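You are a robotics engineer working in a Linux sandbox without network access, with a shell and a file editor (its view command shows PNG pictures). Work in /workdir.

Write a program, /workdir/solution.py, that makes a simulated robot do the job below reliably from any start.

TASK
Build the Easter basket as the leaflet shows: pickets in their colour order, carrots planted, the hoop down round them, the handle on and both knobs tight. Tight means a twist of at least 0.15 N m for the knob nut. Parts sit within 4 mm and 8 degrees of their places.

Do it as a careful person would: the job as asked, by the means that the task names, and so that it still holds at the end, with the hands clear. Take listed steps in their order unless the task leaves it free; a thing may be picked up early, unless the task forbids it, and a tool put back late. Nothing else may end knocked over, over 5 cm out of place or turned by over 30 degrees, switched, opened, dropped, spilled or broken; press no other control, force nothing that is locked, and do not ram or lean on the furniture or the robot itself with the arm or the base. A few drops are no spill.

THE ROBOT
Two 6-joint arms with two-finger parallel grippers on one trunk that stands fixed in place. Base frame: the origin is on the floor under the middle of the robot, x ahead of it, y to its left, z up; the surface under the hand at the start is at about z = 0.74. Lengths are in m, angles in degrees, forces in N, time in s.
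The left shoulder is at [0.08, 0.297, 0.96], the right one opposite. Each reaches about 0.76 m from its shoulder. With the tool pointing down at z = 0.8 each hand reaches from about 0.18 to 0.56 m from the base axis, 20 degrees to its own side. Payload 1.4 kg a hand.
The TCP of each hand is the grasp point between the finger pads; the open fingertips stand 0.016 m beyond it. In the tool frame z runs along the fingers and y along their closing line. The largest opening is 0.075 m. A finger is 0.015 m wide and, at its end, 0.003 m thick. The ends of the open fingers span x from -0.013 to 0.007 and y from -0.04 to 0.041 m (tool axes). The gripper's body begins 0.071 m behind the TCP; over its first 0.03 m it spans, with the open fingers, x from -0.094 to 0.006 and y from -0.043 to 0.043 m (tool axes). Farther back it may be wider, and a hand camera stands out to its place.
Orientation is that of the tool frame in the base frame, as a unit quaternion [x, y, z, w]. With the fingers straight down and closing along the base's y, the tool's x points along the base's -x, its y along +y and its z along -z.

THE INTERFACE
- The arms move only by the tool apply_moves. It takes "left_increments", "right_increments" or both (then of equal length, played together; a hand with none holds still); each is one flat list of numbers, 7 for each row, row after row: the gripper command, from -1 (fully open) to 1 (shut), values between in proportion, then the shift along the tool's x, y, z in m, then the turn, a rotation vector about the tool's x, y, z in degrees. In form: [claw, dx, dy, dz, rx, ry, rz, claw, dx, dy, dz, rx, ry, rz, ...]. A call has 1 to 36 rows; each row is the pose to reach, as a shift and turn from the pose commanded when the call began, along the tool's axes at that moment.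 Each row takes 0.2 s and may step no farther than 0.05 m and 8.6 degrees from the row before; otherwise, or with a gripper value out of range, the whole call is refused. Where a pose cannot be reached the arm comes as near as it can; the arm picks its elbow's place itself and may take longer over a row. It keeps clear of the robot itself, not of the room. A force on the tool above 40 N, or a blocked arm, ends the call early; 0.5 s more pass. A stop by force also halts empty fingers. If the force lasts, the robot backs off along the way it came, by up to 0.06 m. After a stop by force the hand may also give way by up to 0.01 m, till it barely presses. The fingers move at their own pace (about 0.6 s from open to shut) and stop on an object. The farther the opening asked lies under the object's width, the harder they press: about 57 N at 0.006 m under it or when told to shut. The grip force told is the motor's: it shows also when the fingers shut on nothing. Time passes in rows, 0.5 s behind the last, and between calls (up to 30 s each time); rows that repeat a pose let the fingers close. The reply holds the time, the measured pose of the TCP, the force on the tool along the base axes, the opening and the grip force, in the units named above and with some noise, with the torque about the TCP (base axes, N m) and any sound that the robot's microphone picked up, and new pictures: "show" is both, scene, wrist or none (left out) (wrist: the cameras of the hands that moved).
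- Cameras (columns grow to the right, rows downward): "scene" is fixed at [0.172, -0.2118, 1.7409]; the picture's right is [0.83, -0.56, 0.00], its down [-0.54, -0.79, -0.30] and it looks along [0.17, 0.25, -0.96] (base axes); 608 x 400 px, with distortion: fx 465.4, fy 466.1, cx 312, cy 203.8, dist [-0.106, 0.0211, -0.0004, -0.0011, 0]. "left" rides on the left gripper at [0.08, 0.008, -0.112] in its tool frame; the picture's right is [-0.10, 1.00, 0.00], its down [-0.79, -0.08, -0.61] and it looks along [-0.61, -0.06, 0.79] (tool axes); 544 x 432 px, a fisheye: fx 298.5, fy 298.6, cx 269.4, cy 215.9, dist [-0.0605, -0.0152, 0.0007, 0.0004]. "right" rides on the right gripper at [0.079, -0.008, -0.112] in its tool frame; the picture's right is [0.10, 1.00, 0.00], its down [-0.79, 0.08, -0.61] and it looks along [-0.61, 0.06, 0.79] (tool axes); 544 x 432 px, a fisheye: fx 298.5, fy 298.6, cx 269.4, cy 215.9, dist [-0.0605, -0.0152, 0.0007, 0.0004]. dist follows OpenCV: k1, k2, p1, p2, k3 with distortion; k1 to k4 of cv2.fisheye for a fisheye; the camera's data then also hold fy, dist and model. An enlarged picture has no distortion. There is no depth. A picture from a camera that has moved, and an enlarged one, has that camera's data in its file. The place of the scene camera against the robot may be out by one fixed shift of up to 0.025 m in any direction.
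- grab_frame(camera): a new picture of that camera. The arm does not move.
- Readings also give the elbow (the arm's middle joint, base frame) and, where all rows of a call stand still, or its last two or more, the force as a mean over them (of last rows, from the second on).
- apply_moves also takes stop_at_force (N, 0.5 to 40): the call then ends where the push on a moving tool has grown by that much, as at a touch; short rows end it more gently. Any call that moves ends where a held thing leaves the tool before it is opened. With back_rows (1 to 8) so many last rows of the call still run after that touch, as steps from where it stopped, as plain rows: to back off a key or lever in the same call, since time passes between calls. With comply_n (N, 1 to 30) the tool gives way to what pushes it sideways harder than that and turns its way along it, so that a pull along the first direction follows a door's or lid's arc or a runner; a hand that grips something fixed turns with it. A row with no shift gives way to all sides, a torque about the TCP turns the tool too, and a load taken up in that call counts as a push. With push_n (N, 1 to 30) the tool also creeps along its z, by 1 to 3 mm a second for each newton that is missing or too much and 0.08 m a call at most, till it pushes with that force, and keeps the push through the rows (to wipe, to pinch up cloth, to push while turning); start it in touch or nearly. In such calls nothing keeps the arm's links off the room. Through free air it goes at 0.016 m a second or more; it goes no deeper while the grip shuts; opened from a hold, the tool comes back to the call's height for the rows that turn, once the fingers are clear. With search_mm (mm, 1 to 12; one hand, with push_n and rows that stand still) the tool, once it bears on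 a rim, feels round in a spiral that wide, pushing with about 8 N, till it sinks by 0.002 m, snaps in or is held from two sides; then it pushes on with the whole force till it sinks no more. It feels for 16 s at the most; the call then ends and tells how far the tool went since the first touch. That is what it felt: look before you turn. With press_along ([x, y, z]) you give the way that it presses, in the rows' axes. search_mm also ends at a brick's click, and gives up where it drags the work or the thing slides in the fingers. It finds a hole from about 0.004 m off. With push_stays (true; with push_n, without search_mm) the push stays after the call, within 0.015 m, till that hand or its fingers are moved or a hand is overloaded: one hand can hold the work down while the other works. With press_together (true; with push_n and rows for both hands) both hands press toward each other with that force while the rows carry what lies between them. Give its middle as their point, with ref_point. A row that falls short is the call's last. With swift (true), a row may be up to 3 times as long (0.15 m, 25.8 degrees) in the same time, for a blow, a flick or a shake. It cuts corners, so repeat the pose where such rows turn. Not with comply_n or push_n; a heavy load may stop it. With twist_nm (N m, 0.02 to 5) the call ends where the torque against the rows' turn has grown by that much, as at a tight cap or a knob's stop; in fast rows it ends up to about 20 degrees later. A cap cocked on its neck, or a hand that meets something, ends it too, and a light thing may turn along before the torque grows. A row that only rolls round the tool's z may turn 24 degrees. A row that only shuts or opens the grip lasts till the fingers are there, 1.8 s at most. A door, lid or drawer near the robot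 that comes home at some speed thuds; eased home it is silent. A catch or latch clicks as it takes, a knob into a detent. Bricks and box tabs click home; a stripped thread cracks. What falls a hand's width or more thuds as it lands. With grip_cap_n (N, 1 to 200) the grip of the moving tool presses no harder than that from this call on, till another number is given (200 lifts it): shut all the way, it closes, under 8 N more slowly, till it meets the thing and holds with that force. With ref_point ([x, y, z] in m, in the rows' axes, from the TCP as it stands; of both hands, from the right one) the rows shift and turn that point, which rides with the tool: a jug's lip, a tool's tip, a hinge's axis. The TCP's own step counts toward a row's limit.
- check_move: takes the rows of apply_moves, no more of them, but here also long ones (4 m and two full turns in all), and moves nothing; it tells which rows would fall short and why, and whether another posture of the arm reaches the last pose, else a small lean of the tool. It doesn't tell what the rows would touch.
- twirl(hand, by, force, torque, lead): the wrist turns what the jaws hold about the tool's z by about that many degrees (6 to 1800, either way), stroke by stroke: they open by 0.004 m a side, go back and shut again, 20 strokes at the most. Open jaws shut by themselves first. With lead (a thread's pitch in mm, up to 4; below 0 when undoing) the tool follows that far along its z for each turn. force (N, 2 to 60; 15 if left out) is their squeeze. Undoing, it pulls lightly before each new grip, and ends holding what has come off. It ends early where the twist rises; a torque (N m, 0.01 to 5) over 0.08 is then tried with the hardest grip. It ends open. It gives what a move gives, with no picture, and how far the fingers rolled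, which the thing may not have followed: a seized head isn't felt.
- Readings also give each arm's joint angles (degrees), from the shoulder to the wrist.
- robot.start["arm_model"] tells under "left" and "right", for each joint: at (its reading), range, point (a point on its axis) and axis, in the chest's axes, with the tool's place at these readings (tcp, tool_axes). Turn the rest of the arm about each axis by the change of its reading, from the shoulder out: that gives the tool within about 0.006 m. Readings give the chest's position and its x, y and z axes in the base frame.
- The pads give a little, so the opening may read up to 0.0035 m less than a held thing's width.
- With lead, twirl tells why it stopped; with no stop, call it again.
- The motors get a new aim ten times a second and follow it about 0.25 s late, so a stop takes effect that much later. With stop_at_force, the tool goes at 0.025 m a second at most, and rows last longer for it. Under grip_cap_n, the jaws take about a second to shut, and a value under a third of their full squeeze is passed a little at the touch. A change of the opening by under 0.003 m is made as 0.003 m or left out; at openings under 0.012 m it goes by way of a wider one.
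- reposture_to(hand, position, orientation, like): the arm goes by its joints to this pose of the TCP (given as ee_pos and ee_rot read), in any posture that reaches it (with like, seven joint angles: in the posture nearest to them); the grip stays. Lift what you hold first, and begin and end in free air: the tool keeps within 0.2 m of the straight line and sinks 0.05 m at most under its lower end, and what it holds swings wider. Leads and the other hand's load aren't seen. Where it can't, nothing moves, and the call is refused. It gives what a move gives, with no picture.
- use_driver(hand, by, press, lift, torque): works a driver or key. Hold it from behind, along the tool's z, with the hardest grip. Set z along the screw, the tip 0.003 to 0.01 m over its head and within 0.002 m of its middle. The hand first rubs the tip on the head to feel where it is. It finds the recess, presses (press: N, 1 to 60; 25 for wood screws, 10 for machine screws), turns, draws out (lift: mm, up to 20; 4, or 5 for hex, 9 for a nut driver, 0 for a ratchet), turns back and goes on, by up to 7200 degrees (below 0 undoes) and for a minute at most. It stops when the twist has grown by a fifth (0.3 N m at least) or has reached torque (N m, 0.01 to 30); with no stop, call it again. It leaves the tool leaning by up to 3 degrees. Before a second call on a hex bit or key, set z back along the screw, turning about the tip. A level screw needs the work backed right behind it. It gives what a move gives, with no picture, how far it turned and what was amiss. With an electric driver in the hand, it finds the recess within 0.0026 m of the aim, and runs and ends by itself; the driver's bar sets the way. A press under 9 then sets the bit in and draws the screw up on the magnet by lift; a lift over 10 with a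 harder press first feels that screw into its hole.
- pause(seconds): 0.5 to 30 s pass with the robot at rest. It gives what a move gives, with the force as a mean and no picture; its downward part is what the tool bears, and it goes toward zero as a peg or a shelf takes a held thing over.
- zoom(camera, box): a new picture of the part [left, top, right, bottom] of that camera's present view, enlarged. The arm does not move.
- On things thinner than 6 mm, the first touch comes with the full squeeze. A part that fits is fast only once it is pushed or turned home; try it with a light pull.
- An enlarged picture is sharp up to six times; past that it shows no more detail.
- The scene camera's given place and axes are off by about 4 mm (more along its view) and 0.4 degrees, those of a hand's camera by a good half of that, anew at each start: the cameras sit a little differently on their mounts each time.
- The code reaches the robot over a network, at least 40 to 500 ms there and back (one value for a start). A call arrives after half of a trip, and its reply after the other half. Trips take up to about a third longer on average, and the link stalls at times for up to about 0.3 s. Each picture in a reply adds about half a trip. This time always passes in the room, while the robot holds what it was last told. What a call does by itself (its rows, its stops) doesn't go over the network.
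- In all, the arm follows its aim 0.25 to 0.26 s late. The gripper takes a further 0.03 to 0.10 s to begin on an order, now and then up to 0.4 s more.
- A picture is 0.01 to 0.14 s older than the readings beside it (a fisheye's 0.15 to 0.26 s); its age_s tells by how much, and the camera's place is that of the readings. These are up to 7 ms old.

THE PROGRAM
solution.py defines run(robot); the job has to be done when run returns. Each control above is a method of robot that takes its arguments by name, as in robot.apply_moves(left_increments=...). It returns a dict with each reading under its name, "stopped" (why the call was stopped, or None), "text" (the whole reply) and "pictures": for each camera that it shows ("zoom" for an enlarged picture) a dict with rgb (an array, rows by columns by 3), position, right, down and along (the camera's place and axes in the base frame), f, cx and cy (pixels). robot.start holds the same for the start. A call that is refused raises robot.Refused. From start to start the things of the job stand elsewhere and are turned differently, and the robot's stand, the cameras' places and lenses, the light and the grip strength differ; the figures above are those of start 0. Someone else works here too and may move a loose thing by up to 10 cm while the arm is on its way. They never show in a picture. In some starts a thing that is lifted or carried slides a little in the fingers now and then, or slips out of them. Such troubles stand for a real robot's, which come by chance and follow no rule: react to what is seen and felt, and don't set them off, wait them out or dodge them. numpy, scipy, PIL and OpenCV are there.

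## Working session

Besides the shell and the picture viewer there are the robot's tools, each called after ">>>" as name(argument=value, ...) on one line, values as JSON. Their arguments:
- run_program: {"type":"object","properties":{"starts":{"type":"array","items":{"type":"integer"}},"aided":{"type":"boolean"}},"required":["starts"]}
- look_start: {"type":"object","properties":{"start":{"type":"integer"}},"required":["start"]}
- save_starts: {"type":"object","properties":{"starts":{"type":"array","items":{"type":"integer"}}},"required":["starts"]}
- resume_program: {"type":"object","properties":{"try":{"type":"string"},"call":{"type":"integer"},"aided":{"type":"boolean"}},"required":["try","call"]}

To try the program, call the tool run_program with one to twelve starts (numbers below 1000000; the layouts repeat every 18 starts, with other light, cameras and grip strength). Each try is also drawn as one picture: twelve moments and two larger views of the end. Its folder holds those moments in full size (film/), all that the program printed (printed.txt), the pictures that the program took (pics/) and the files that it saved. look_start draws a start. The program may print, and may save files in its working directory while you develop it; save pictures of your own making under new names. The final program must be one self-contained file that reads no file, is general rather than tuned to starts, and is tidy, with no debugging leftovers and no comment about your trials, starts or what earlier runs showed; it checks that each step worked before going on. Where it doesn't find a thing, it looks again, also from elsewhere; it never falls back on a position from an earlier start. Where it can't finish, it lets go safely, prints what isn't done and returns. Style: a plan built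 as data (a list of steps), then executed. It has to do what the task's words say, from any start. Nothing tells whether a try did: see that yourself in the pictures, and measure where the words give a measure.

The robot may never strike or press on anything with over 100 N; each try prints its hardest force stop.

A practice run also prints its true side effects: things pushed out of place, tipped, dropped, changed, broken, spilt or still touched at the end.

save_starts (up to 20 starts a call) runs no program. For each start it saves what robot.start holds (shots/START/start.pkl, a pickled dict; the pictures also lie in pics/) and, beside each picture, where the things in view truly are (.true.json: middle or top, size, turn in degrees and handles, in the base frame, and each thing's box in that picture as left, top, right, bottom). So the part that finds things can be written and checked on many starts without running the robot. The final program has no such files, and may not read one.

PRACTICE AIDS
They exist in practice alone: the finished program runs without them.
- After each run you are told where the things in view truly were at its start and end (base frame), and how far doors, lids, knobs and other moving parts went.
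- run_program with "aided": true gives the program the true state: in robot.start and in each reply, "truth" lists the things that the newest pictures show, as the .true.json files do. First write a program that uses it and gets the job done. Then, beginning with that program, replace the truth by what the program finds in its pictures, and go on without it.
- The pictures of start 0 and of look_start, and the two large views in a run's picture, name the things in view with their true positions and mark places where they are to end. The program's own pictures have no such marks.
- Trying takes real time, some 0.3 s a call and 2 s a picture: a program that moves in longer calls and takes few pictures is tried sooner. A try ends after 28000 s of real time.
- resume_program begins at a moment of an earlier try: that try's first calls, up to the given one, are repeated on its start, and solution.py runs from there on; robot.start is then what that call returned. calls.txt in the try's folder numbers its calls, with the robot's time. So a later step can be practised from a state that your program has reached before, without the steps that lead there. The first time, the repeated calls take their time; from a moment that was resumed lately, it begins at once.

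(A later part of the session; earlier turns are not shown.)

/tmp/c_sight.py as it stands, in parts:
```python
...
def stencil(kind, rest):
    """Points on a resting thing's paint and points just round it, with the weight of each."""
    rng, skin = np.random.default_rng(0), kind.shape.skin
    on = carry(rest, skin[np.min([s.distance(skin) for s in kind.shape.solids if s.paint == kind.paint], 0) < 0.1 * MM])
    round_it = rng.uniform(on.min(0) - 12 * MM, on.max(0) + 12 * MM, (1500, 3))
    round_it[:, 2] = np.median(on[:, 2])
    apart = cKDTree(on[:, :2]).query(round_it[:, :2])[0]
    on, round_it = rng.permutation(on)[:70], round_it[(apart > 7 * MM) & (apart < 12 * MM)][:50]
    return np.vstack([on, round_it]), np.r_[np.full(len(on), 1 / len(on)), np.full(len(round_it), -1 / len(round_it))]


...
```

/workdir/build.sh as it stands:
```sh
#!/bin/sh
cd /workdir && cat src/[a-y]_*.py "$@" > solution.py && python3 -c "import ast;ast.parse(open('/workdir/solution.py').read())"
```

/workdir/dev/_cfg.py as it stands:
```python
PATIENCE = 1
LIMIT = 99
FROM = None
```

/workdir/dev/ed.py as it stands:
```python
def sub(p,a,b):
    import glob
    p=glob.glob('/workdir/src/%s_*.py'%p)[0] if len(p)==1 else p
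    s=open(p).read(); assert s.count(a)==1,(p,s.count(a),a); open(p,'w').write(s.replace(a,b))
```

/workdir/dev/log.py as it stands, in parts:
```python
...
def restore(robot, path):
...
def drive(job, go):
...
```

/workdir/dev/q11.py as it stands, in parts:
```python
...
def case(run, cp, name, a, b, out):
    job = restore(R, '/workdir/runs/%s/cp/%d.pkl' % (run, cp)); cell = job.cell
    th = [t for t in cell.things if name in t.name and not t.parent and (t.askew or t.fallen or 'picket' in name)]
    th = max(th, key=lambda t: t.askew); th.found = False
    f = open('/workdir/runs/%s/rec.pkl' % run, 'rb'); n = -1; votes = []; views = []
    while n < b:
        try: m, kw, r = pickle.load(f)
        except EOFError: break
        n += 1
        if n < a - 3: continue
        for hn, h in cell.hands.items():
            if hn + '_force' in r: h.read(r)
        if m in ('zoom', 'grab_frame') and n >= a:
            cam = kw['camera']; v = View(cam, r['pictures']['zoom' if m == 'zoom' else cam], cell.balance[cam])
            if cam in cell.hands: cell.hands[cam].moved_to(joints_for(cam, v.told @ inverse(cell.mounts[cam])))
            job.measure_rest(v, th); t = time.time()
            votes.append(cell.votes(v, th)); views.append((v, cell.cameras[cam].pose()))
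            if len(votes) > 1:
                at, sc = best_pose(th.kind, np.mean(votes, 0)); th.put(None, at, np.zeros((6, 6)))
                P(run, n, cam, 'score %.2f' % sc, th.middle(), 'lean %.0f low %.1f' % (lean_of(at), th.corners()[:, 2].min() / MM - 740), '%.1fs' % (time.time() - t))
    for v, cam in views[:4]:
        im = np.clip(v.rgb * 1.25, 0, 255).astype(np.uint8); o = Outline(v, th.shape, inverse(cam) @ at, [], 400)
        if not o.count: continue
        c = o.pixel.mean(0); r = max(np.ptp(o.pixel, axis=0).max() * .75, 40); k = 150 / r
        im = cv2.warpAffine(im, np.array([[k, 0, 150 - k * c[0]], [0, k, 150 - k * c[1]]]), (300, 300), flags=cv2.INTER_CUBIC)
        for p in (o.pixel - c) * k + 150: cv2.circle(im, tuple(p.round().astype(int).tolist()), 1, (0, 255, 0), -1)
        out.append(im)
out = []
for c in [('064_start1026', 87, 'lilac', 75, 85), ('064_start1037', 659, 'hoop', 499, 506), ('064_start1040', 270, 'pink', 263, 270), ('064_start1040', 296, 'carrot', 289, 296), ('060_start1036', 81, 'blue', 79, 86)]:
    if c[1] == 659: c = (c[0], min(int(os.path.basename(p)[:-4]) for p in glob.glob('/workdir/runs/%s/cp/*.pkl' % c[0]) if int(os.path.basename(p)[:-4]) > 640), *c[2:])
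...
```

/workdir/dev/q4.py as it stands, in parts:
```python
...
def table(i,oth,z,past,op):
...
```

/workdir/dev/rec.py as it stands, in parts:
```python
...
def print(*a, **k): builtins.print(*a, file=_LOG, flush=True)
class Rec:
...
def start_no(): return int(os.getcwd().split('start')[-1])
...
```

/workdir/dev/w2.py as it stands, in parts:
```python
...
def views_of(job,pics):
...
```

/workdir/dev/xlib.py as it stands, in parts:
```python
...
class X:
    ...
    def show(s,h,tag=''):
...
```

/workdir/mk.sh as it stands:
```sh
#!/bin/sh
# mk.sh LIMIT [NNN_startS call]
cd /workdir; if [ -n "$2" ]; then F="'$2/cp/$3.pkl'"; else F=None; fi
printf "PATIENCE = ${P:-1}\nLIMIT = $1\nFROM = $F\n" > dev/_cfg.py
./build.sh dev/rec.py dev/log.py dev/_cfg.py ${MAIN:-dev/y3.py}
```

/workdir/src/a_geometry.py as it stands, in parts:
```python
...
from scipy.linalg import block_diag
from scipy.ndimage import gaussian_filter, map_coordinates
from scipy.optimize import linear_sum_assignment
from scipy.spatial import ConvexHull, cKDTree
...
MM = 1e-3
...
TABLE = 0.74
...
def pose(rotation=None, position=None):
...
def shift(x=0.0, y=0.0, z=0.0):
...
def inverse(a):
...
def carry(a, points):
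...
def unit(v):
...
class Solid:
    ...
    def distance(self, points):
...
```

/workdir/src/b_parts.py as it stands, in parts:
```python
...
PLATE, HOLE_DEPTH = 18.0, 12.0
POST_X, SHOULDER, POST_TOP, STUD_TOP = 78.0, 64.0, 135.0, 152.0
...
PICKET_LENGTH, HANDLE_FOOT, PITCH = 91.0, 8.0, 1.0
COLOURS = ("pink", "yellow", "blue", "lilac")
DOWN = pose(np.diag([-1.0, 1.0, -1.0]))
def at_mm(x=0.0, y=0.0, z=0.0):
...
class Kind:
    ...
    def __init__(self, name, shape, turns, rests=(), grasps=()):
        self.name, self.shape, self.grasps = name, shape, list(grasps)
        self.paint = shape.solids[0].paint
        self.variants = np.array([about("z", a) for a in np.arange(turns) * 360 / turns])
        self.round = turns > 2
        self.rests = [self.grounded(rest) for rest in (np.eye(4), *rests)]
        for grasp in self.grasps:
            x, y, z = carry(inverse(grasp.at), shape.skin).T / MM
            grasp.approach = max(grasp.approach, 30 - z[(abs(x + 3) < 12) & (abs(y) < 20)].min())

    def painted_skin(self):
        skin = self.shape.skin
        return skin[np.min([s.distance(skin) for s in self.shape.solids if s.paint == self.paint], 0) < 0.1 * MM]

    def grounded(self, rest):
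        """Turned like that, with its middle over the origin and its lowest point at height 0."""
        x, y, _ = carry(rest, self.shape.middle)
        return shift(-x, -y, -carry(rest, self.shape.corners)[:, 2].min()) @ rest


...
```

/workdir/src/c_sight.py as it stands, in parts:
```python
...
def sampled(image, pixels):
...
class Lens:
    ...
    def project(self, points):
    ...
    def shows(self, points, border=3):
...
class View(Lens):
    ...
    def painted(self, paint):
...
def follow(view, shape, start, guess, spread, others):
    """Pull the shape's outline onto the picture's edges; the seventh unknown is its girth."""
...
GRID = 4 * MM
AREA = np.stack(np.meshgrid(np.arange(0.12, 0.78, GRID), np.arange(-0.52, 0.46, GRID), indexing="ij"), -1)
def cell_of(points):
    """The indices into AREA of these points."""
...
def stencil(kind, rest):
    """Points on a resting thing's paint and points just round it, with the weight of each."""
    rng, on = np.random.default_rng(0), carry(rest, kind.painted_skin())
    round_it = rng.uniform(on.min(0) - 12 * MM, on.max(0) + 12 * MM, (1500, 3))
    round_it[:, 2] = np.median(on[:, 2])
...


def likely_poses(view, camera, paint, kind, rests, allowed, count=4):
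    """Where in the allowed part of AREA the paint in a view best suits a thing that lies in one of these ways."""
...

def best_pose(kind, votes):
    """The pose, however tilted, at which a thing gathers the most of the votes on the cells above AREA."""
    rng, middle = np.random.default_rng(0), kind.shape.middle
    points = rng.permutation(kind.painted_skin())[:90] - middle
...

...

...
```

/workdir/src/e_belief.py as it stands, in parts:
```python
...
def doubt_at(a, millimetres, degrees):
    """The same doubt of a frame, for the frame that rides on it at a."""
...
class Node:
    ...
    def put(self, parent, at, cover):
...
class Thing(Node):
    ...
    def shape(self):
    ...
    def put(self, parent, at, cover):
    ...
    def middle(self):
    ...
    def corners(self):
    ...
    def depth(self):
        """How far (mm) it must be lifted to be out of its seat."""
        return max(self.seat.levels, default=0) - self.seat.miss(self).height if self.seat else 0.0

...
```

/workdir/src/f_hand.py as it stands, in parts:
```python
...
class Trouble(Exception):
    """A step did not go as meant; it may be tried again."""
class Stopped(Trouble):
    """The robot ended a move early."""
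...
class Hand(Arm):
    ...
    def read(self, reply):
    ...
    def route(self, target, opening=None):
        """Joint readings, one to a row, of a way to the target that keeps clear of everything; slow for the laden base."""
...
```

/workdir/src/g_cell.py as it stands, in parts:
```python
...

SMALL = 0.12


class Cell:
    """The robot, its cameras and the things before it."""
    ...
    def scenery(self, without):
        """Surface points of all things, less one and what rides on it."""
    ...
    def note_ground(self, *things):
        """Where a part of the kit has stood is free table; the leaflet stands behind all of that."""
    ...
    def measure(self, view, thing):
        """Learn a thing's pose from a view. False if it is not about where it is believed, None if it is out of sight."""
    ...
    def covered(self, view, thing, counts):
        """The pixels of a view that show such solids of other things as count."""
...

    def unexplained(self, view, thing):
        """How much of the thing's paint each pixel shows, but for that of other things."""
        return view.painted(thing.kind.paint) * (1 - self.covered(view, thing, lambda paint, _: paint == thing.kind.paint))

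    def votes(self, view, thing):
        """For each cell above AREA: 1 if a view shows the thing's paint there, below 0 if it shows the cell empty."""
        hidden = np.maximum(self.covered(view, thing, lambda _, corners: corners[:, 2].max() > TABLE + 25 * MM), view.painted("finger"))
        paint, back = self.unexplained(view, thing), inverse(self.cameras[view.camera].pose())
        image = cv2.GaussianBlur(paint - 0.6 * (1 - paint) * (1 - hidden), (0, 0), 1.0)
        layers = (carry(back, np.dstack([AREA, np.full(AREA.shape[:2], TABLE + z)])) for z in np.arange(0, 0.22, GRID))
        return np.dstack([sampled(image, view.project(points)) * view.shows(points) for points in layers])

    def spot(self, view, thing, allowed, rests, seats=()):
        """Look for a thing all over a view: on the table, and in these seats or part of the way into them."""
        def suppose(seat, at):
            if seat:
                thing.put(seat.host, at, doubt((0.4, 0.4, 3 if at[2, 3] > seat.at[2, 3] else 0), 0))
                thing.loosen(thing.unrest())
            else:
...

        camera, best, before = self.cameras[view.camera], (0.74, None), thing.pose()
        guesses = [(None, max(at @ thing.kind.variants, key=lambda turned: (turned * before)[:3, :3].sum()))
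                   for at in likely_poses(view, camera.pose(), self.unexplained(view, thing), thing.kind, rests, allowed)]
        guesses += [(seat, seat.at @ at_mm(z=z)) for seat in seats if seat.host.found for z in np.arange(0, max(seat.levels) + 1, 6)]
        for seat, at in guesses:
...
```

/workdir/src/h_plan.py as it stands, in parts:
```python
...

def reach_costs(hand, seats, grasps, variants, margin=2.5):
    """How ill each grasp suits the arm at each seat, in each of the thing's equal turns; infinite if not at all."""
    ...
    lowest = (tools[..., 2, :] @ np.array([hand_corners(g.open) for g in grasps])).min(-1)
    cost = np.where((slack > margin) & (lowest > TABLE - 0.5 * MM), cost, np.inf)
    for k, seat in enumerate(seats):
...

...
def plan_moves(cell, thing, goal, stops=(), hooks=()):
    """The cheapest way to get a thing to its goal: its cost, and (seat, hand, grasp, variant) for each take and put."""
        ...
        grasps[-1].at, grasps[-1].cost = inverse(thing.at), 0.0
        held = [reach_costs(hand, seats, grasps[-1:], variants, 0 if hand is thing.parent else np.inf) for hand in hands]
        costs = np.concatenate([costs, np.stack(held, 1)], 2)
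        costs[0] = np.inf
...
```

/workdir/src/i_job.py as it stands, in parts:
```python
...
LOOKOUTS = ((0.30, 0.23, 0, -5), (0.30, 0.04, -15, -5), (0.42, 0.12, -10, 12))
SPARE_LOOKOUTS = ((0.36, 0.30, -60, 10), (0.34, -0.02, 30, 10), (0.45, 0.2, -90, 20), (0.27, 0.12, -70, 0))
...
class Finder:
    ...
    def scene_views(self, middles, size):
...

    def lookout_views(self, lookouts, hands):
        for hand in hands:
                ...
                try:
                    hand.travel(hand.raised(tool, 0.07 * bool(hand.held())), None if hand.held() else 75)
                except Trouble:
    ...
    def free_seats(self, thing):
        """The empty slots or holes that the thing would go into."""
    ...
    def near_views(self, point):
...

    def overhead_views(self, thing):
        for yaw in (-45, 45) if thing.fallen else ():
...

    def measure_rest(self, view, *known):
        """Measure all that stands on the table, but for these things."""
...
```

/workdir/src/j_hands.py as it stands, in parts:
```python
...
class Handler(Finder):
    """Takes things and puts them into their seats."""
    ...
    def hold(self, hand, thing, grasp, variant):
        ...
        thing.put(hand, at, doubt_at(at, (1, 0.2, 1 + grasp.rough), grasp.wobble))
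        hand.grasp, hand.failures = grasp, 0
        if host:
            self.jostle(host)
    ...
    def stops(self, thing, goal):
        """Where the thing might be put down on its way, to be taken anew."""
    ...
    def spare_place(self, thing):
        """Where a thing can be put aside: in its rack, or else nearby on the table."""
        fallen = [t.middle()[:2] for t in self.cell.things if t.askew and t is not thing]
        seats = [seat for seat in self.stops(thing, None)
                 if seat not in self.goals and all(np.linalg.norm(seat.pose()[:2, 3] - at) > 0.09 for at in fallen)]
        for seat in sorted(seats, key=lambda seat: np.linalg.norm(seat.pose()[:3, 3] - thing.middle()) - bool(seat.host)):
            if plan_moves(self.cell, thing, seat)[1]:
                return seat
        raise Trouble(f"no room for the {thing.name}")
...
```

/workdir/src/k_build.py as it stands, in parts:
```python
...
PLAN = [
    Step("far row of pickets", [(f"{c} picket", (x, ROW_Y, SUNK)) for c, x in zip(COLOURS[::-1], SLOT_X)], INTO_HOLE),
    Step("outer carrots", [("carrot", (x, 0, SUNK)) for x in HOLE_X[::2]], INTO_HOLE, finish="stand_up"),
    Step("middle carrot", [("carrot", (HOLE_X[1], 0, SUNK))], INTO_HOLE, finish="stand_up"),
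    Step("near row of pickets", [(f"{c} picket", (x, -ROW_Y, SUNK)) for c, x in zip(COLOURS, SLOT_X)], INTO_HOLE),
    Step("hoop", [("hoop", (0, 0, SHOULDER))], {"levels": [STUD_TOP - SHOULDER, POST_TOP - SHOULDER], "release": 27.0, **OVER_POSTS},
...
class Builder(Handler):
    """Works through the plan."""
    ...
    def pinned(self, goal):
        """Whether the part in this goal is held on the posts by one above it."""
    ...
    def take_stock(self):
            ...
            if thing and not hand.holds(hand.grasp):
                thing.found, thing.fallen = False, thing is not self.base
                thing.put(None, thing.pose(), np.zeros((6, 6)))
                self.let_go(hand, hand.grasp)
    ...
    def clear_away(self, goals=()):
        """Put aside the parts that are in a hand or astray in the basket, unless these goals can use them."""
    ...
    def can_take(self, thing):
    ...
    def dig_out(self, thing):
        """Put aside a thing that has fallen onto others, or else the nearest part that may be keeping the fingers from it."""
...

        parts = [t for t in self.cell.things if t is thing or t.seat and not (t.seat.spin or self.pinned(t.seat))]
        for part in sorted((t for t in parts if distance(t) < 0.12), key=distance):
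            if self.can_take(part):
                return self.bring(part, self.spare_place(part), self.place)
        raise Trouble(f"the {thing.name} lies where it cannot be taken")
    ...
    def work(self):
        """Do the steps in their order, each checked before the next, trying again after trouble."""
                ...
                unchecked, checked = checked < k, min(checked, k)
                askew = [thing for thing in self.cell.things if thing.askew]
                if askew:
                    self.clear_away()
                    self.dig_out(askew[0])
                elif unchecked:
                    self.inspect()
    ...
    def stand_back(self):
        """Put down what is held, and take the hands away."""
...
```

View /workdir/v/a.png

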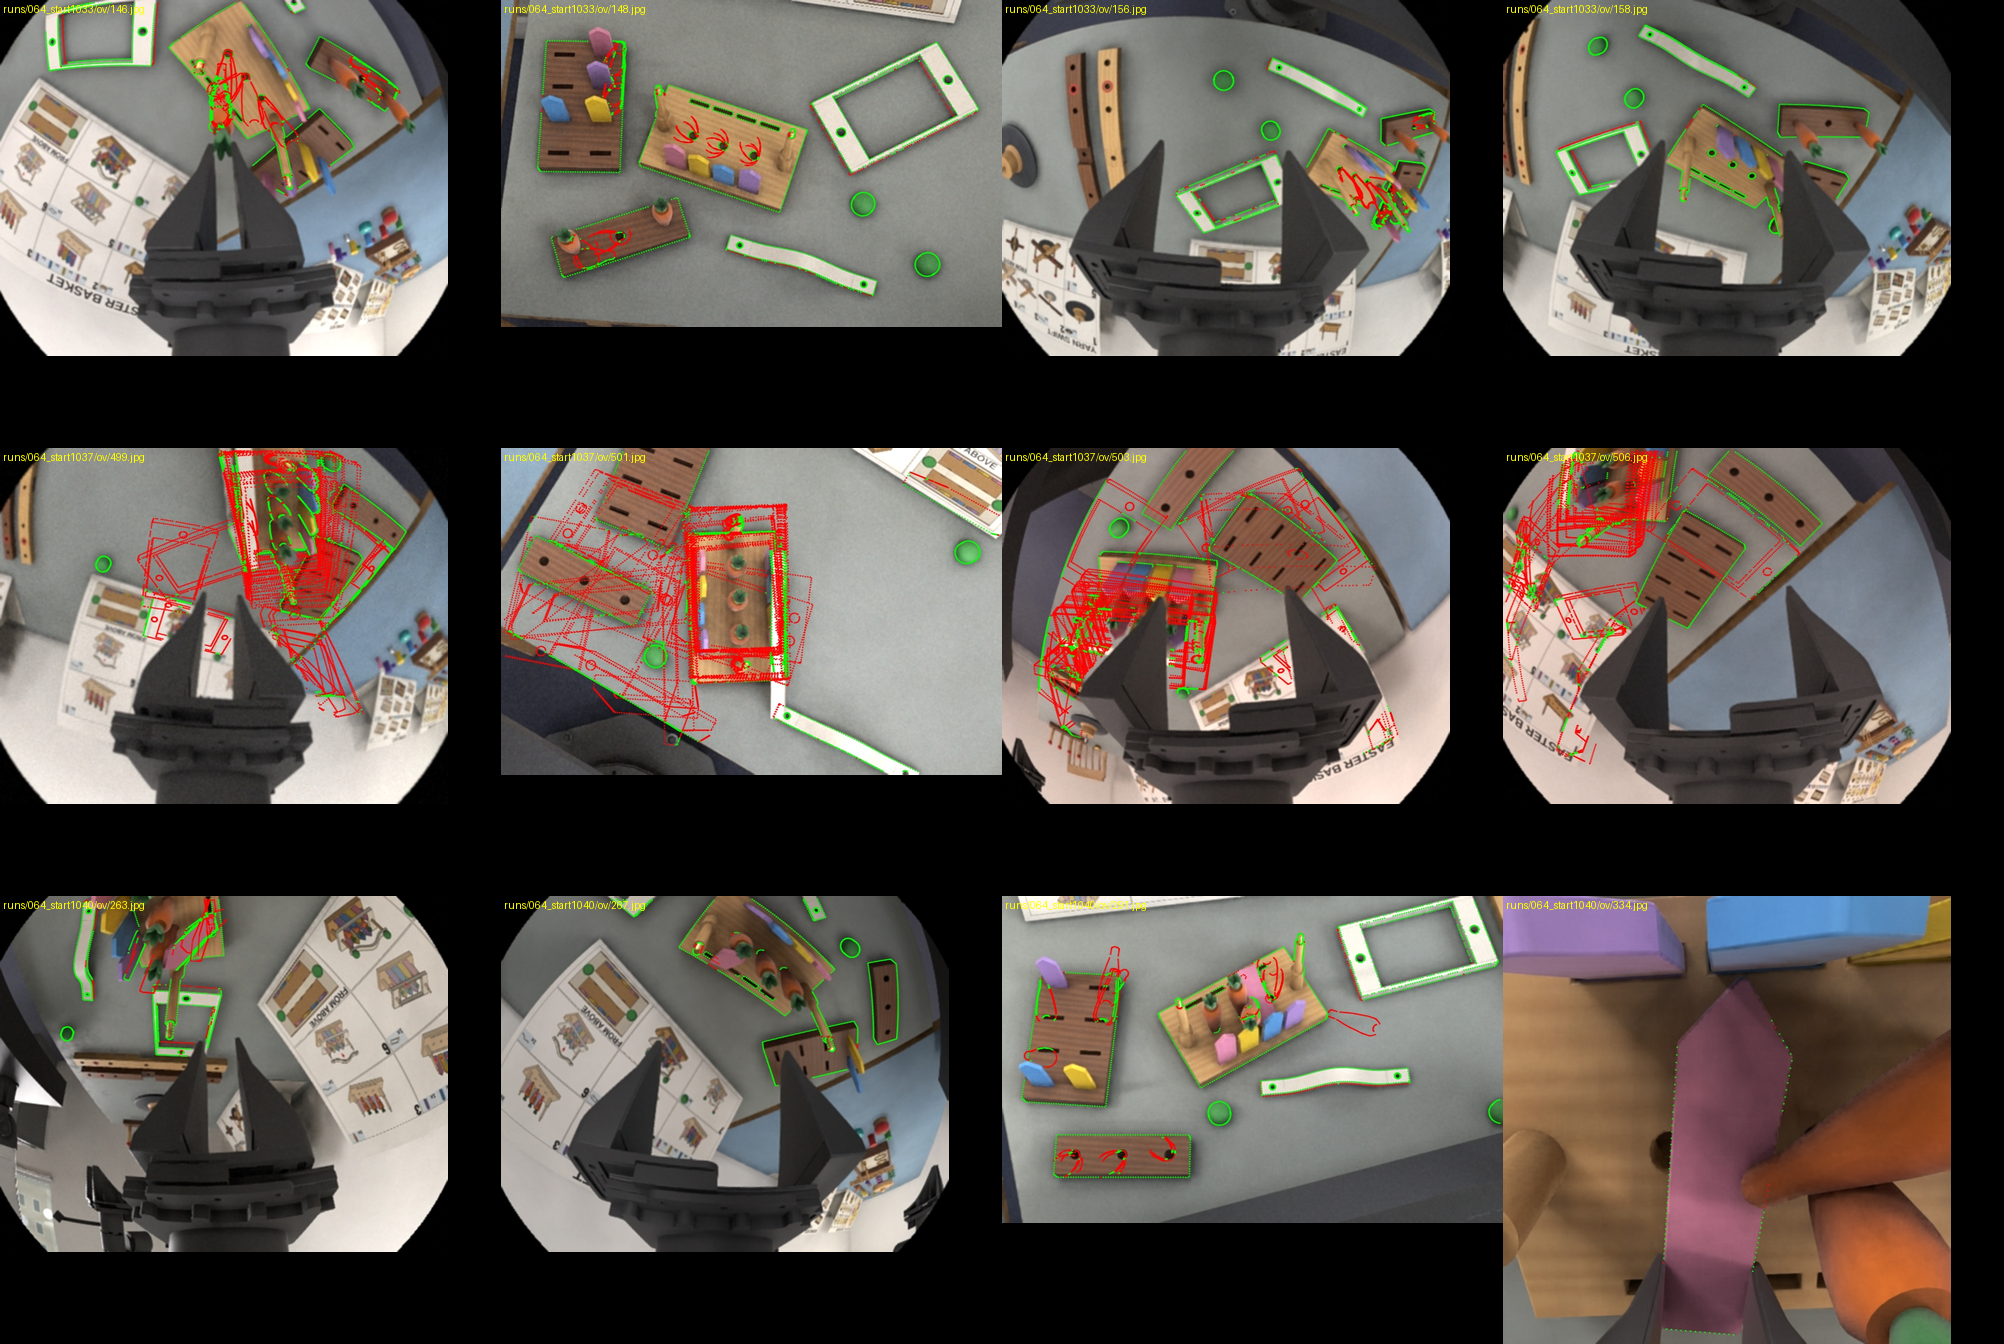

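```bash
cd /workdir && cat > /tmp/e5.py <<'EOF'
import sys; sys.path.insert(0,'dev')
from ed import sub
sub('a','from scipy.ndimage import gaussian_filter, map_coordinates\n','')
sub('b','''    def painted_skin(self):
        skin = self.shape.skin
        return skin[np.min([s.distance(skin) for s in self.shape.solids if s.paint == self.paint], 0) < 0.1 * MM]
''','''    def samples(self, count):
        """Points strewn evenly over its paint, and the surface's normal at each."""
        rng, faces = np.random.default_rng(0), np.vstack([s.faces for s in self.shape.solids if s.paint == self.paint])
        normals = np.cross(faces[:, 1] - faces[:, 0], faces[:, 2] - faces[:, 0])
        areas = np.cumsum(np.linalg.norm(normals, axis=1))
        chosen = rng.permutation(np.searchsorted(areas, (np.arange(count) + 0.5) / count * areas[-1]))
        return (rng.dirichlet((1, 1, 1), count)[..., None] * faces[chosen]).sum(1), unit(normals[chosen])
''')
sub('c','''    rng, on = np.random.default_rng(0), carry(rest, kind.painted_skin())
''','''    rng, skin = np.random.default_rng(0), kind.shape.skin
    on = carry(rest, skin[np.min([s.distance(skin) for s in kind.shape.solids if s.paint == kind.paint], 0) < 0.1 * MM])
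''')
s=open('src/c_sight.py').read()
s=s[:s.index('\n\ndef best_pose')]+'''

class Poll:
    """Several views vote on how a thing lies: a pixel's vote is 1 on its paint, 0 where it may be hidden, else below 0."""

    def __init__(self, kind, floor):
        self.kind, self.floor, self.sights = kind, floor, []
        points, self.normals = kind.samples(400)
        self.points = points - kind.shape.middle

    def add(self, view, camera, votes):
        pixels_per_mm = view.focal[0] * MM / (camera[2, 3] - TABLE)
        self.sights.append((view, camera, {mm: cv2.GaussianBlur(votes, (0, 0), mm * pixels_per_mm) for mm in (3, 1.5, 0.7)}))

    def votes(self, points, blur):
        above = points[..., 2] > self.floor[cell_of(points)]
        for view, camera, images in self.sights:
            seen = carry(inverse(camera), points)
            yield sampled(images[blur], view.project(seen)) * view.shows(seen) * above, unit(points - camera[:3, 3])

    def tally(self, turns, places, blur, count):
        """The votes that the thing's silhouettes gather at each of these poses, and the most that they could."""
        points = self.points[:count] @ turns.transpose(0, 2, 1) + places[:, None]
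        normals = self.normals[:count] @ turns.transpose(0, 2, 1)
        areas = [(votes, abs((normals * rays).sum(-1))) for votes, rays in self.votes(points, blur)]
        return sum((votes * area).mean(1) for votes, area in areas), sum(area.mean(1) for _, area in areas)

    def winner(self):
        """The pose with the most votes, and their mean there."""
        rng = np.random.default_rng(0)
        cells = np.concatenate([np.dstack([AREA, np.full(AREA.shape[:2], TABLE + z)]) for z in np.arange(0.002, 0.2, GRID)])
        votes = sum(votes for votes, _ in self.votes(cells, 1.5))
        cells = cells.reshape(-1, 3)[np.argsort(-votes, None)[:len(self.kind.shape.skin)]]
        turns = Rotation.random(30000, random_state=0).as_matrix()
        places = rng.choice(cells, len(turns)) - (turns @ rng.choice(self.points, len(turns))[..., None])[..., 0]
        for blur, rivals, count, stride in ((3, 300, 50, 8 * MM), (1.5, 40, 120, 4 * MM), (0.7, 6, 400, 2 * MM)):
            kept = np.argsort(-self.tally(turns, places, blur, count)[0])[:rivals]
            turns = np.vstack([turns[kept], turns[kept] * (1, -1, -1)])
            places, scores = np.vstack([places[kept]] * 2), np.full(2 * rivals, -np.inf)
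            for _ in range(int(200 / blur)):
                shifts, spins = rng.normal(size=(2, len(turns), 3)) * stride * rng.uniform(size=(2, len(turns), 1)) ** 2
                spins[:, 2] *= 4 if self.kind.shape.size < SMALL else 1
                tried = turns @ Rotation.from_rotvec(spins * 3 / self.kind.shape.size).as_matrix(), places + shifts
                gathered = self.tally(*tried, blur, count)[0]
                better = gathered > scores
                turns[better], places[better], scores[better] = tried[0][better], tried[1][better], gathered[better]
        scores, most = self.tally(turns, places, blur, count)
        best = np.argmax(scores * (1 + 0.01 * turns[:, 2, 2]))
        return pose(turns[best], places[best]) @ shift(*-self.kind.shape.middle), scores[best] / most[best]
'''
open('src/c_sight.py','w').write(s)
sub('g','SMALL = 0.12\n\n\n','')
sub('b','COLOURS = (','SMALL = 0.12\nCOLOURS = (')
s=open('src/g_cell.py').read()
a=s.index('    def votes('); b=s.index('    def spot(')
s=s[:a]+'''    def votes(self, view, thing):
        hidden = self.covered(view, thing, lambda _, corners: corners[:, 2].max() > TABLE + 25 * MM)
        paint = self.unexplained(view, thing)
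        return paint - 0.8 * (1 - paint) * (1 - np.maximum(hidden, view.painted("finger")))

    def floor(self, without):
        """For each cell of AREA, the height above which a thing may show."""
        floor = np.where(AREA[..., 0] < self.backdrop.at[0, 3] + 20 * MM, TABLE, np.inf)
        points = self.scenery(without)
        points = points[points[:, 2] < TABLE + 20 * MM]
        np.maximum.at(floor, cell_of(points), points[:, 2])
        return cv2.erode(cv2.dilate(floor, np.ones((3, 3))), np.ones((5, 5))) - 2 * MM

'''+s[b:]
open('src/g_cell.py','w').write(s)
s=open('dev/q11.py').read()
s=s.replace("votes.append(cell.votes(v, th));","poll.add(v, cell.cameras[cam].pose(), cell.votes(v, th));").replace("votes = []; views","poll = Poll(th.kind, cell.floor(th)); views").replace("if len(votes) > 1","if len(views) > 1").replace("best_pose(th.kind, np.mean(votes, 0))","poll.winner()")
s=s.replace("if name in t.name and not t.parent and (t.askew or t.fallen or 'picket' in name)]","if name in t.name and not t.parent]")
s=s.replace("('060_start1036', 81, 'blue', 79, 86)","('060_start1036', 88, 'blue', 79, 86)")
open('dev/q11.py','w').write(s)
EOF
python3 /tmp/e5.py; ./mk.sh 99; rm v/a.png; python3 dev/q11.py
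```

```text
064_start1026 77 scene score 0.82 [0.499 0.263 0.762] lean 90 low 16.5 3.1s
064_start1026 79 left score 0.84 [0.497 0.249 0.792] lean 40 low 12.1 4.5s
064_start1026 85 left score 0.85 [0.499 0.249 0.793] lean 43 low 14.6 5.8s
064_start1037 501 scene score 0.70 [ 0.663 -0.162  0.804] lean 94 low -5.8 3.4s
064_start1037 503 left score 0.68 [ 0.665 -0.152  0.802] lean 87 low 4.0 4.3s
064_start1037 506 left score 0.63 [ 0.668 -0.152  0.799] lean 89 low 2.1 6.6s
064_start1040 265 scene score 0.81 [ 0.435 -0.053  0.796] lean 34 low 17.0 3.4s
064_start1040 267 right score 0.79 [ 0.437 -0.048  0.796] lean 148 low 16.2 4.9s
064_start1040 270 right score 0.79 [ 0.434 -0.05   0.8  ] lean 33 low 19.7 5.7s
064_start1040 291 scene score 0.46 [0.435 0.175 0.767] lean 86 low 16.8 3.2s
064_start1040 293 right score 0.32 [0.437 0.174 0.767] lean 86 low 16.6 4.2s
064_start1040 296 right score 0.46 [ 0.381 -0.022  0.808] lean 39 low 24.3 5.6s
060_start1036 81 scene score 0.94 [ 0.47  -0.034  0.761] lean 90 low 16.7 2.9s
060_start1036 83 left score 0.93 [ 0.471 -0.035  0.761] lean 89 low 16.7 4.3s
060_start1036 86 left score 0.93 [ 0.47  -0.035  0.761] lean 89 low 16.6 5.7s
```

View /workdir/v/a.png

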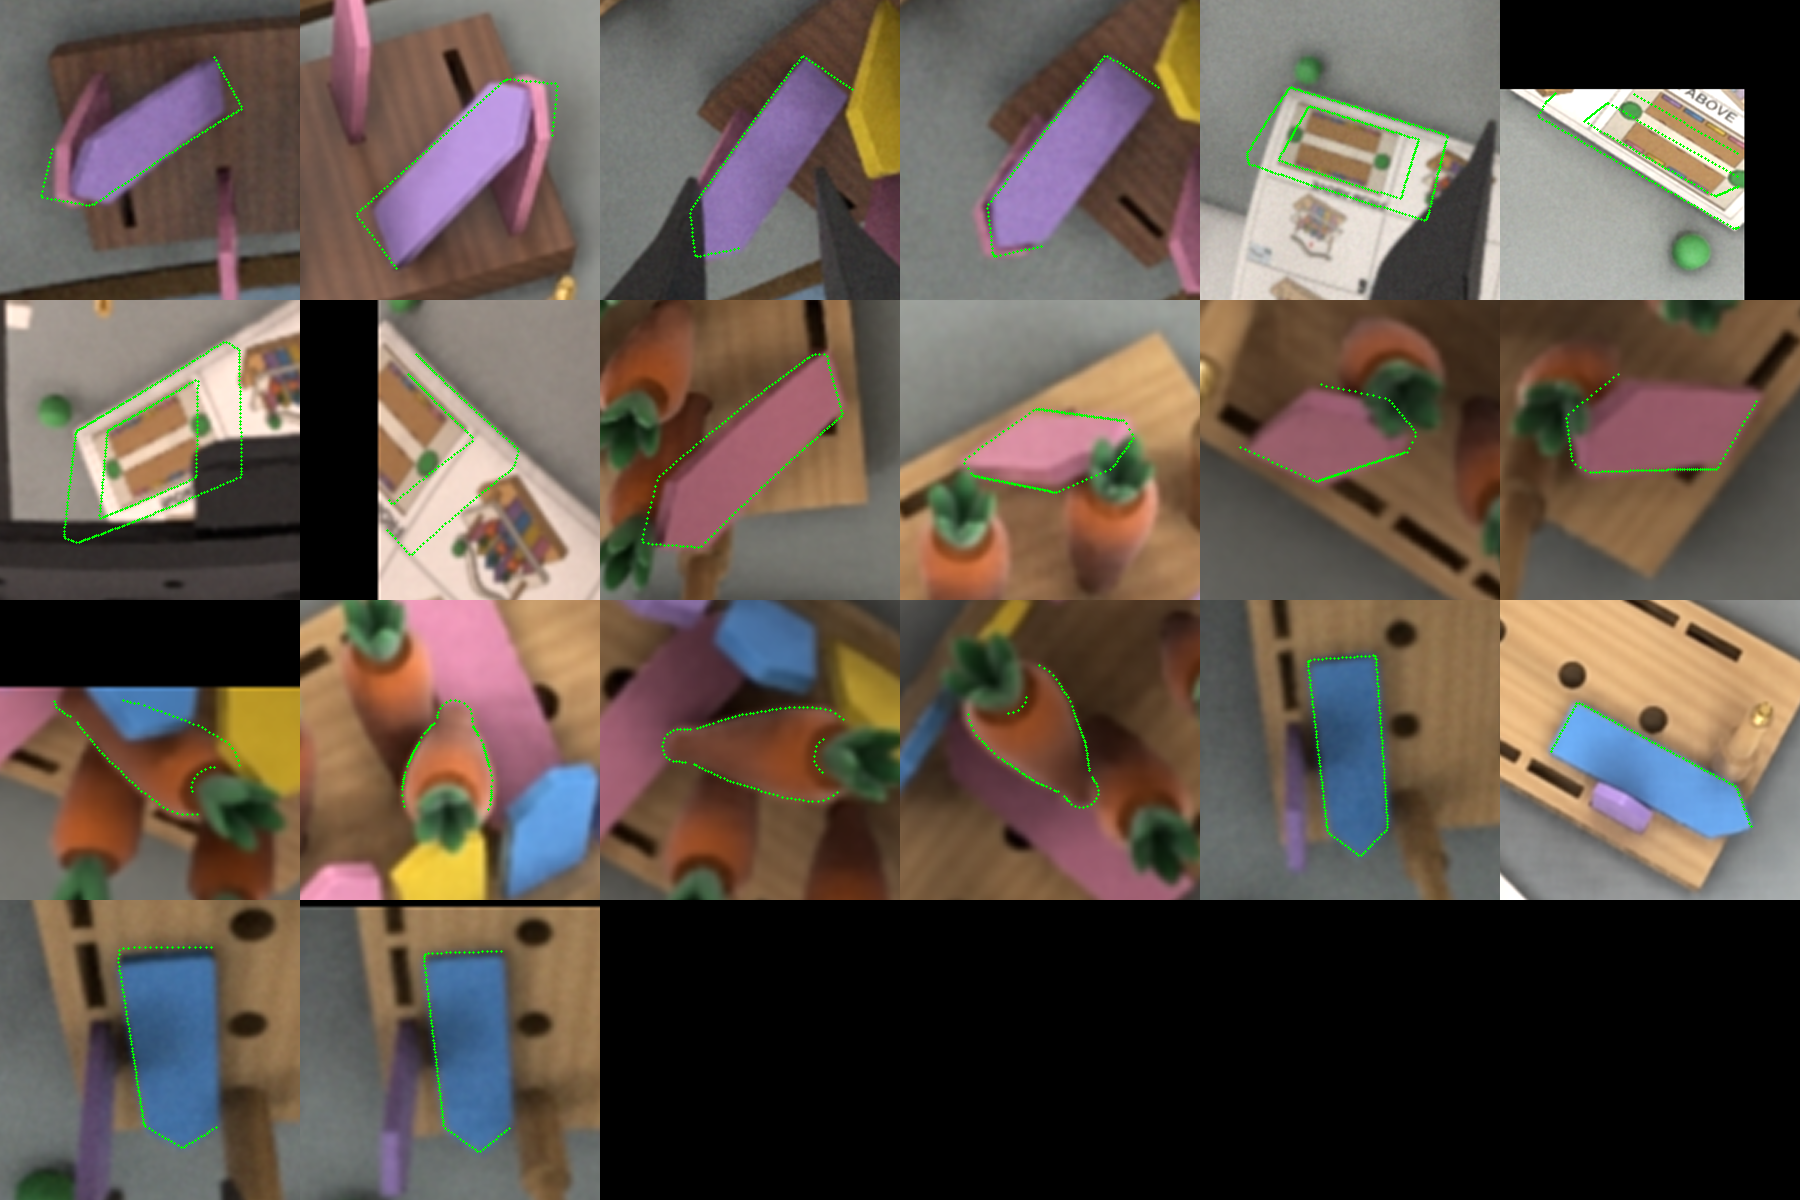

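```bash
cd /workdir && cat > /tmp/e6.py <<'EOF'
import sys; sys.path.insert(0,'dev')
from ed import sub
s=open('src/b_parts.py').read()
a=s.index('    def samples(self'); b=s.index('    def grounded(')
s=s[:a]+s[b:]
s=s.replace('''        self.paint = shape.solids[0].paint
''','''        self.paints = list(dict.fromkeys(solid.paint for solid in shape.solids))
        self.paint = self.paints[0]
''')
open('src/b_parts.py','w').write(s)
sub('c','''        self.kind, self.floor, self.sights = kind, floor, []
        points, self.normals = kind.samples(400)
        self.points = points - kind.shape.middle
''','''        self.kind, self.floor, self.sights, rng = kind, floor, [], np.random.default_rng(0)
        faces = np.vstack([solid.faces for solid in kind.shape.solids]) - kind.shape.middle
        paints = np.array([kind.paints.index(solid.paint) for solid in kind.shape.solids for _ in solid.faces])
        normals = np.cross(faces[:, 1] - faces[:, 0], faces[:, 2] - faces[:, 0])
        areas = np.cumsum(np.linalg.norm(normals, axis=1))
        chosen = rng.permutation(np.searchsorted(areas, np.linspace(0, areas[-1], 400, endpoint=False)))
        self.points = (rng.dirichlet((1, 1, 1), len(chosen))[..., None] * faces[chosen]).sum(1)
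        self.normals, self.paints = unit(normals[chosen]), paints[chosen]
''')
sub('c','''        self.sights.append((view, camera, {mm: cv2.GaussianBlur(votes, (0, 0), mm * pixels_per_mm) for mm in (3, 1.5, 0.7)}))

    def votes(self, points, blur):
        above = points[..., 2] > self.floor[cell_of(points)]
        for view, camera, images in self.sights:
            seen = carry(inverse(camera), points)
            yield sampled(images[blur], view.project(seen)) * view.shows(seen) * above, unit(points - camera[:3, 3])
''','''        blurred = {mm: [cv2.GaussianBlur(image, (0, 0), mm * pixels_per_mm) for image in votes] for mm in (3, 1.5, 0.7)}
        self.sights.append((view, camera, blurred))

    def votes(self, points, paints, blur):
        above = points[..., 2] > self.floor[cell_of(points)]
        for view, camera, blurred in self.sights:
            seen = carry(inverse(camera), points)
            votes = np.choose(paints, [sampled(image, view.project(seen)) for image in blurred[blur]])
            yield votes * view.shows(seen) * above, unit(points - camera[:3, 3])
''')
sub('c','self.votes(points, blur)]','self.votes(points, self.paints[:count], blur)]')
sub('c','self.votes(cells, 1.5))','self.votes(cells, len(self.kind.paints) - 1, 1.5))')
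sub('c','''        places = rng.choice(cells, len(turns)) - (turns @ rng.choice(self.points, len(turns))[..., None])[..., 0]
''','''        anchors = rng.choice(self.points[self.paints == self.paints.max()], len(turns))
        places = rng.choice(cells, len(turns)) - (turns @ anchors[..., None])[..., 0]
''')
sub('c','self.votes(cells, len(self.kind.paints) - 1, 1.5))','self.votes(cells, self.paints.max(), 1.5))')
sub('g','''    def unexplained(self, view, thing):
        """How much of the thing's paint each pixel shows, but for that of other things."""
        return view.painted(thing.kind.paint) * (1 - self.covered(view, thing, lambda paint, _: paint == thing.kind.paint))
''','''    def unexplained(self, view, thing, paint):
        """How much of a paint of the thing each pixel shows, but for that of other things."""
        return view.painted(paint) * (1 - self.covered(view, thing, lambda other, _: other == paint))
''')
sub('g','''        hidden = self.covered(view, thing, lambda _, corners: corners[:, 2].max() > TABLE + 25 * MM)
        paint = self.unexplained(view, thing)
        return paint - 0.8 * (1 - paint) * (1 - np.maximum(hidden, view.painted("finger")))
''','''        """For each paint of the thing, each pixel's vote in a poll."""
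        hidden = self.covered(view, thing, lambda _, corners: corners[:, 2].max() > TABLE + 25 * MM)
        shown = np.array([self.unexplained(view, thing, paint) for paint in thing.kind.paints])
        return shown - 0.8 * (1 - shown) * (1 - np.maximum(hidden, view.painted("finger")))
''')
sub('g','self.backdrop.at[0, 3] + 20 * MM','self.backdrop.at[0, 3] - 8 * MM')
sub('g','''        guesses = [(None, max(at @ thing.kind.variants, key=lambda turned: (turned * before)[:3, :3].sum()))
                   for at in likely_poses(view, camera.pose(), self.unexplained(view, thing), thing.kind, rests, allowed)]
''','''        paint = self.unexplained(view, thing, thing.kind.paint)
        guesses = [(None, max(at @ thing.kind.variants, key=lambda turned: (turned * before)[:3, :3].sum()))
                   for at in likely_poses(view, camera.pose(), paint, thing.kind, rests, allowed)]
''')
s=open('src/i_job.py').read()
a=s.index('    def overhead_views('); b=s.index('    def measure_rest(')
s=s[:a]+'''    def views_of(self, thing, middle):
        """Two slanting views from close by."""
        x, y = middle[0], abs(middle[1])
        lookouts = [(np.clip(x - 0.06, 0.27, 0.5), y - 0.06 * side, 45 * side, 0) for side in (-1, 1)]
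        return self.lookout_views(lookouts, [self.hands[int(middle[1] < 0)]], high=thing.shape.size > SMALL)

    def search(self, thing, last):
        """Look for a thing on the table and in the seats, from one place after another."""
        allowed = np.linalg.norm(AREA - last[:2], axis=-1) < 0.3 + 0.3 * thing.fallen
        hands = sorted(self.hands, key=lambda hand: -hand.side * last[1])
        for view in itertools.chain(self.near_views(last), self.scene_views([last], 0.36),
                                    self.lookout_views(LOOKOUTS + SPARE_LOOKOUTS, hands)):
            self.measure_rest(view, thing)
            if self.cell.spot(view, thing, allowed, thing.kind.rests, self.free_seats(thing)):
                break
        return thing.found

    def trace(self, thing, last):
        """Find a thing that may have fallen onto others, however it lies, from several views together."""
        cell, poll = self.cell, Poll(thing.kind, self.cell.floor(thing))
        views, aim = itertools.chain(self.near_views(last), self.scene_views([last], 0.6)), None
        for _ in range(4):
            for view in views:
                self.measure_rest(view, thing)
                poll.add(view, cell.cameras[view.camera].pose(), cell.votes(view, thing))
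            at, share = poll.winner()
            thing.put(None, at, np.zeros((6, 6)))
            thing.found = share > 0.3
            last = thing.middle() if thing.found else last
            if aim is not None and np.linalg.norm(last - aim) < 0.05:
                break
            views, aim = self.views_of(thing, last), last
        if not thing.found:
            return False
        thing.found, near = False, np.linalg.norm(AREA - last[:2], axis=-1) < 0.02
        seats = [seat for seat in self.free_seats(thing) if np.linalg.norm((seat.pose()[:3, 3] - last)[:2]) < 0.03]
        if not (cell.spot(view, thing, near, thing.kind.rests, seats) and poll.gathered(thing.pose()) > 0.9 * poll.gathered(at)):
            thing.put(None, at, doubt_at(shift(*-thing.shape.middle), 2, 4))
            thing.found = thing.fallen = thing.askew = True
            cell.measure(view, thing)
        return True

    def locate(self, thing):
        """Find a thing again that is not where it was."""
        last, ways = thing.middle(), [self.search] + [self.trace] * (thing not in self.loose[:3])
        thing.put(None, thing.pose(), np.zeros((6, 6)))
        if not any(way(thing, last) for way in ways[::-1 if thing.fallen else 1]):
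            raise Trouble(f"the {thing.name} is nowhere to be seen")
        thing.false_alarms += np.linalg.norm(thing.middle() - last) < 5 * MM
        if thing in self.loose and not thing.seat:
            self.cell.note_ground(thing)

'''+s[b:]
s=s.replace('def lookout_views(self, lookouts, hands):','def lookout_views(self, lookouts, hands, high=False):').replace('0.07 * bool(hand.held()))','0.07 * bool(high or hand.held()))')
open('src/i_job.py','w').write(s)
sub('c','''    def winner(self):''','''    def gathered(self, at):
        return self.tally(at[None, :3, :3], carry(at, [self.kind.shape.middle]), 0.7, None)[0][0]

    def winner(self):''')
sub('e','''        """How far (mm) it must be lifted to be out of its seat."""
''','''        """How far (mm) it must be lifted to be out of its seat, or of whatever it may have fallen into."""
        if self.askew:
            return HOLE_DEPTH if self.shape.size < SMALL else STUD_TOP - (self.corners()[:, 2].min() - TABLE) / MM
''')
sub('j','''        hand.grasp, hand.failures = grasp, 0
''','''        hand.grasp, hand.failures, thing.fallen = grasp, 0, False
''')
sub('j','''        fallen = [t.middle()[:2] for t in self.cell.things if t.askew and t is not thing]
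        seats = [seat for seat in self.stops(thing, None)
                 if seat not in self.goals and all(np.linalg.norm(seat.pose()[:2, 3] - at) > 0.09 for at in fallen)]
        for seat in sorted(seats, key=lambda seat: np.linalg.norm(seat.pose()[:3, 3] - thing.middle()) - bool(seat.host)):
            if plan_moves(self.cell, thing, seat)[1]:
''','''        def drawback(seat):
            fallen = [t for t in self.cell.things if t.fallen and t is not thing]
            apart = [np.linalg.norm((seat.pose()[:3, 3] - t.middle())[:2]) for t in [thing] + fallen]
            return apart[0] - bool(seat.host) + 2 * (seat in self.goals) + 40 * max(0.1 - min(apart[1:], default=1), 0)

        for seat in sorted(self.stops(thing, None), key=drawback):
            if seat is not thing.seat and plan_moves(self.cell, thing, seat)[1]:
''')
sub('j','if seat is not thing.seat and plan_moves(self.cell, thing, seat)[1]','if plan_moves(self.cell, thing, seat)[1]')
sub('j','in its rack, or else nearby on the table."""','in its rack, or else nearby on the table, and clear of what has fallen."""')
sub('k','distance(t) < 0.12','distance(t) < 0.04')
sub('k','''                thing.found, thing.fallen = False, thing is not self.base
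''','''                thing.found, thing.fallen = False, True
''')
sub('k','''                askew = [thing for thing in self.cell.things if thing.askew]
                if askew:
                    self.clear_away()
                    self.dig_out(askew[0])
''','''                askew = [thing for thing in self.cell.things if thing.askew]
                if askew:
                    self.dig_out(max(askew, key=lambda thing: thing.middle()[2]))
''')
sub('k','''        parts = [t for t in self.cell.things if t is thing or t.seat and not (t.seat.spin or self.pinned(t.seat))]
        for part in sorted((t for t in parts if distance(t) < 0.04), key=distance):
''','''        parts = [t for t in self.cell.things if t is thing or t.seat and not (t.seat.spin or self.pinned(t.seat))]
        held = [hand.held() for hand in self.hands if hand.held()]
        for part in held + sorted((t for t in parts if distance(t) < 0.04), key=distance):
''')
sub('k','''            if self.can_take(part):''','''            if part in held or self.can_take(part):''')
sub('h','def reach_costs(hand, seats, grasps, variants, margin=2.5):','def reach_costs(hand, seats, grasps, variants, margin=2.5, floor=TABLE - 0.5 * MM):')
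sub('h','(lowest > TABLE - 0.5 * MM)','(lowest > floor)')
sub('h','''        held = [reach_costs(hand, seats, grasps[-1:], variants, 0 if hand is thing.parent else np.inf) for hand in hands]
''','''        held = [reach_costs(hand, seats, grasps[-1:], variants, 0 if hand is thing.parent else np.inf, TABLE - 4 * MM)
                for hand in hands]
''')
s=open('dev/q11.py').read()
s=s.replace("[('064_start1026', 87, 'lilac', 75, 85), ","[").replace(", ('064_start1040', 270, 'pink', 263, 270)","").replace(", ('060_start1036', 88, 'blue', 79, 86)","")
open('dev/q11.py','w').write(s)
EOF
python3 /tmp/e6.py; ./mk.sh 99; rm v/a.png; python3 dev/q11.py; grep -n "def stops" -A10 src/j_hands.py
```

```text
064_start1037 501 scene score 0.70 [ 0.604 -0.092  0.929] lean 112 low 123.7 3.1s
064_start1037 503 left score 0.68 [0.293 0.1   0.804] lean 68 low -4.4 5.0s
064_start1037 506 left score 0.53 [0.291 0.102 0.792] lean 68 low -6.3 5.9s
064_start1040 291 scene score 0.32 [ 0.383 -0.023  0.804] lean 41 low 21.9 3.4s
064_start1040 293 right score 0.38 [ 0.383 -0.023  0.803] lean 41 low 20.6 4.5s
064_start1040 296 right score 0.41 [ 0.382 -0.023  0.803] lean 40 low 20.5 6.3s
262:    def stops(self, thing, goal):
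263-        """Where the thing might be put down on its way, to be taken anew."""
264-        seats = [seat for seat in self.free_seats(thing) if seat is not goal and seat is not thing.seat]
265-        room, rng = table_room(self.cell, thing), np.random.default_rng(0)
266-        for rest in thing.kind.rests[thing in self.pickets + self.carrots:]:
267-            poses, left = resting_places(room, thing.kind, rest, 5, range(0, 360, 30))
268-            seats += [Seat(None, at) for at in rng.permutation(poses[left > 18 * MM])[:60]]
269-        return seats
270-
271-    def spare_place(self, thing):
272-        """Where a thing can be put aside: in its rack, or else nearby on the table, and clear of what has fallen."""
```

```bash
cd /workdir && cat > /tmp/e7.py <<'EOF'
import sys; sys.path.insert(0,'dev')
from ed import sub
sub('i','thing.found = share > 0.3','thing.found = share > 0.2')
sub('i','''            thing.found = thing.fallen = thing.askew = True
            cell.measure(view, thing)
        return True
''','''            thing.askew = thing.found = bool(cell.measure(view, thing) or thing.shape.size < SMALL)
            thing.fallen |= thing.askew
        return thing.found
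''')
sub('i','ways[::-1 if thing.fallen else 1]','ways[::-1 if thing.fallen and thing.shape.size < SMALL else 1]')
EOF
python3 /tmp/e7.py
cat > dev/y9.py <<'EOF'
# practice only: let held parts go in mid-carry
_lower = Handler.lower
DROPS = {}
def _dropping(job, h, t, seat, variant):
    global LIMIT
    n = len(job.fitted)
    if seat in job.goals and n in DROPS:
        path = h.route(at_mm(z=seat.hover) @ seat.pose() @ variant @ inverse(t.at)); k = max(1, int(len(path) * DROPS.pop(n)))
        h.follow(path[:k]); print('== DROP', t.name, t.middle().round(3))
        if not DROPS: LIMIT = n + 1
        with contextlib.suppress(Stopped): h.follow((path[k:k + 1] or path[-1:]) * 4, h.grasp.open + 8)
        raise Stopped('injected drop')
    return _lower(job, h, t, seat, variant)
Handler.lower = _dropping
def run(robot):
    if FROM: job = restore(robot, '/workdir/runs/' + FROM)
    else: job = Builder(Rec(robot), PLAN)
    rng = np.random.default_rng(start_no())
    for group in GROUPS: DROPS[int(rng.choice(group))] = rng.choice([rng.uniform(0.05, 0.3), rng.uniform(0.3, 1), rng.uniform(0.8, 1)])
    print(DROPS)
    drive(job, lambda: (job.work(), job.stand_back()))
GROUPS = ((0, 1), (2, 3), (4, 5, 6))
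EOF
P=6 MAIN=dev/y9.py ./mk.sh 99
```

```text
(no output)
```

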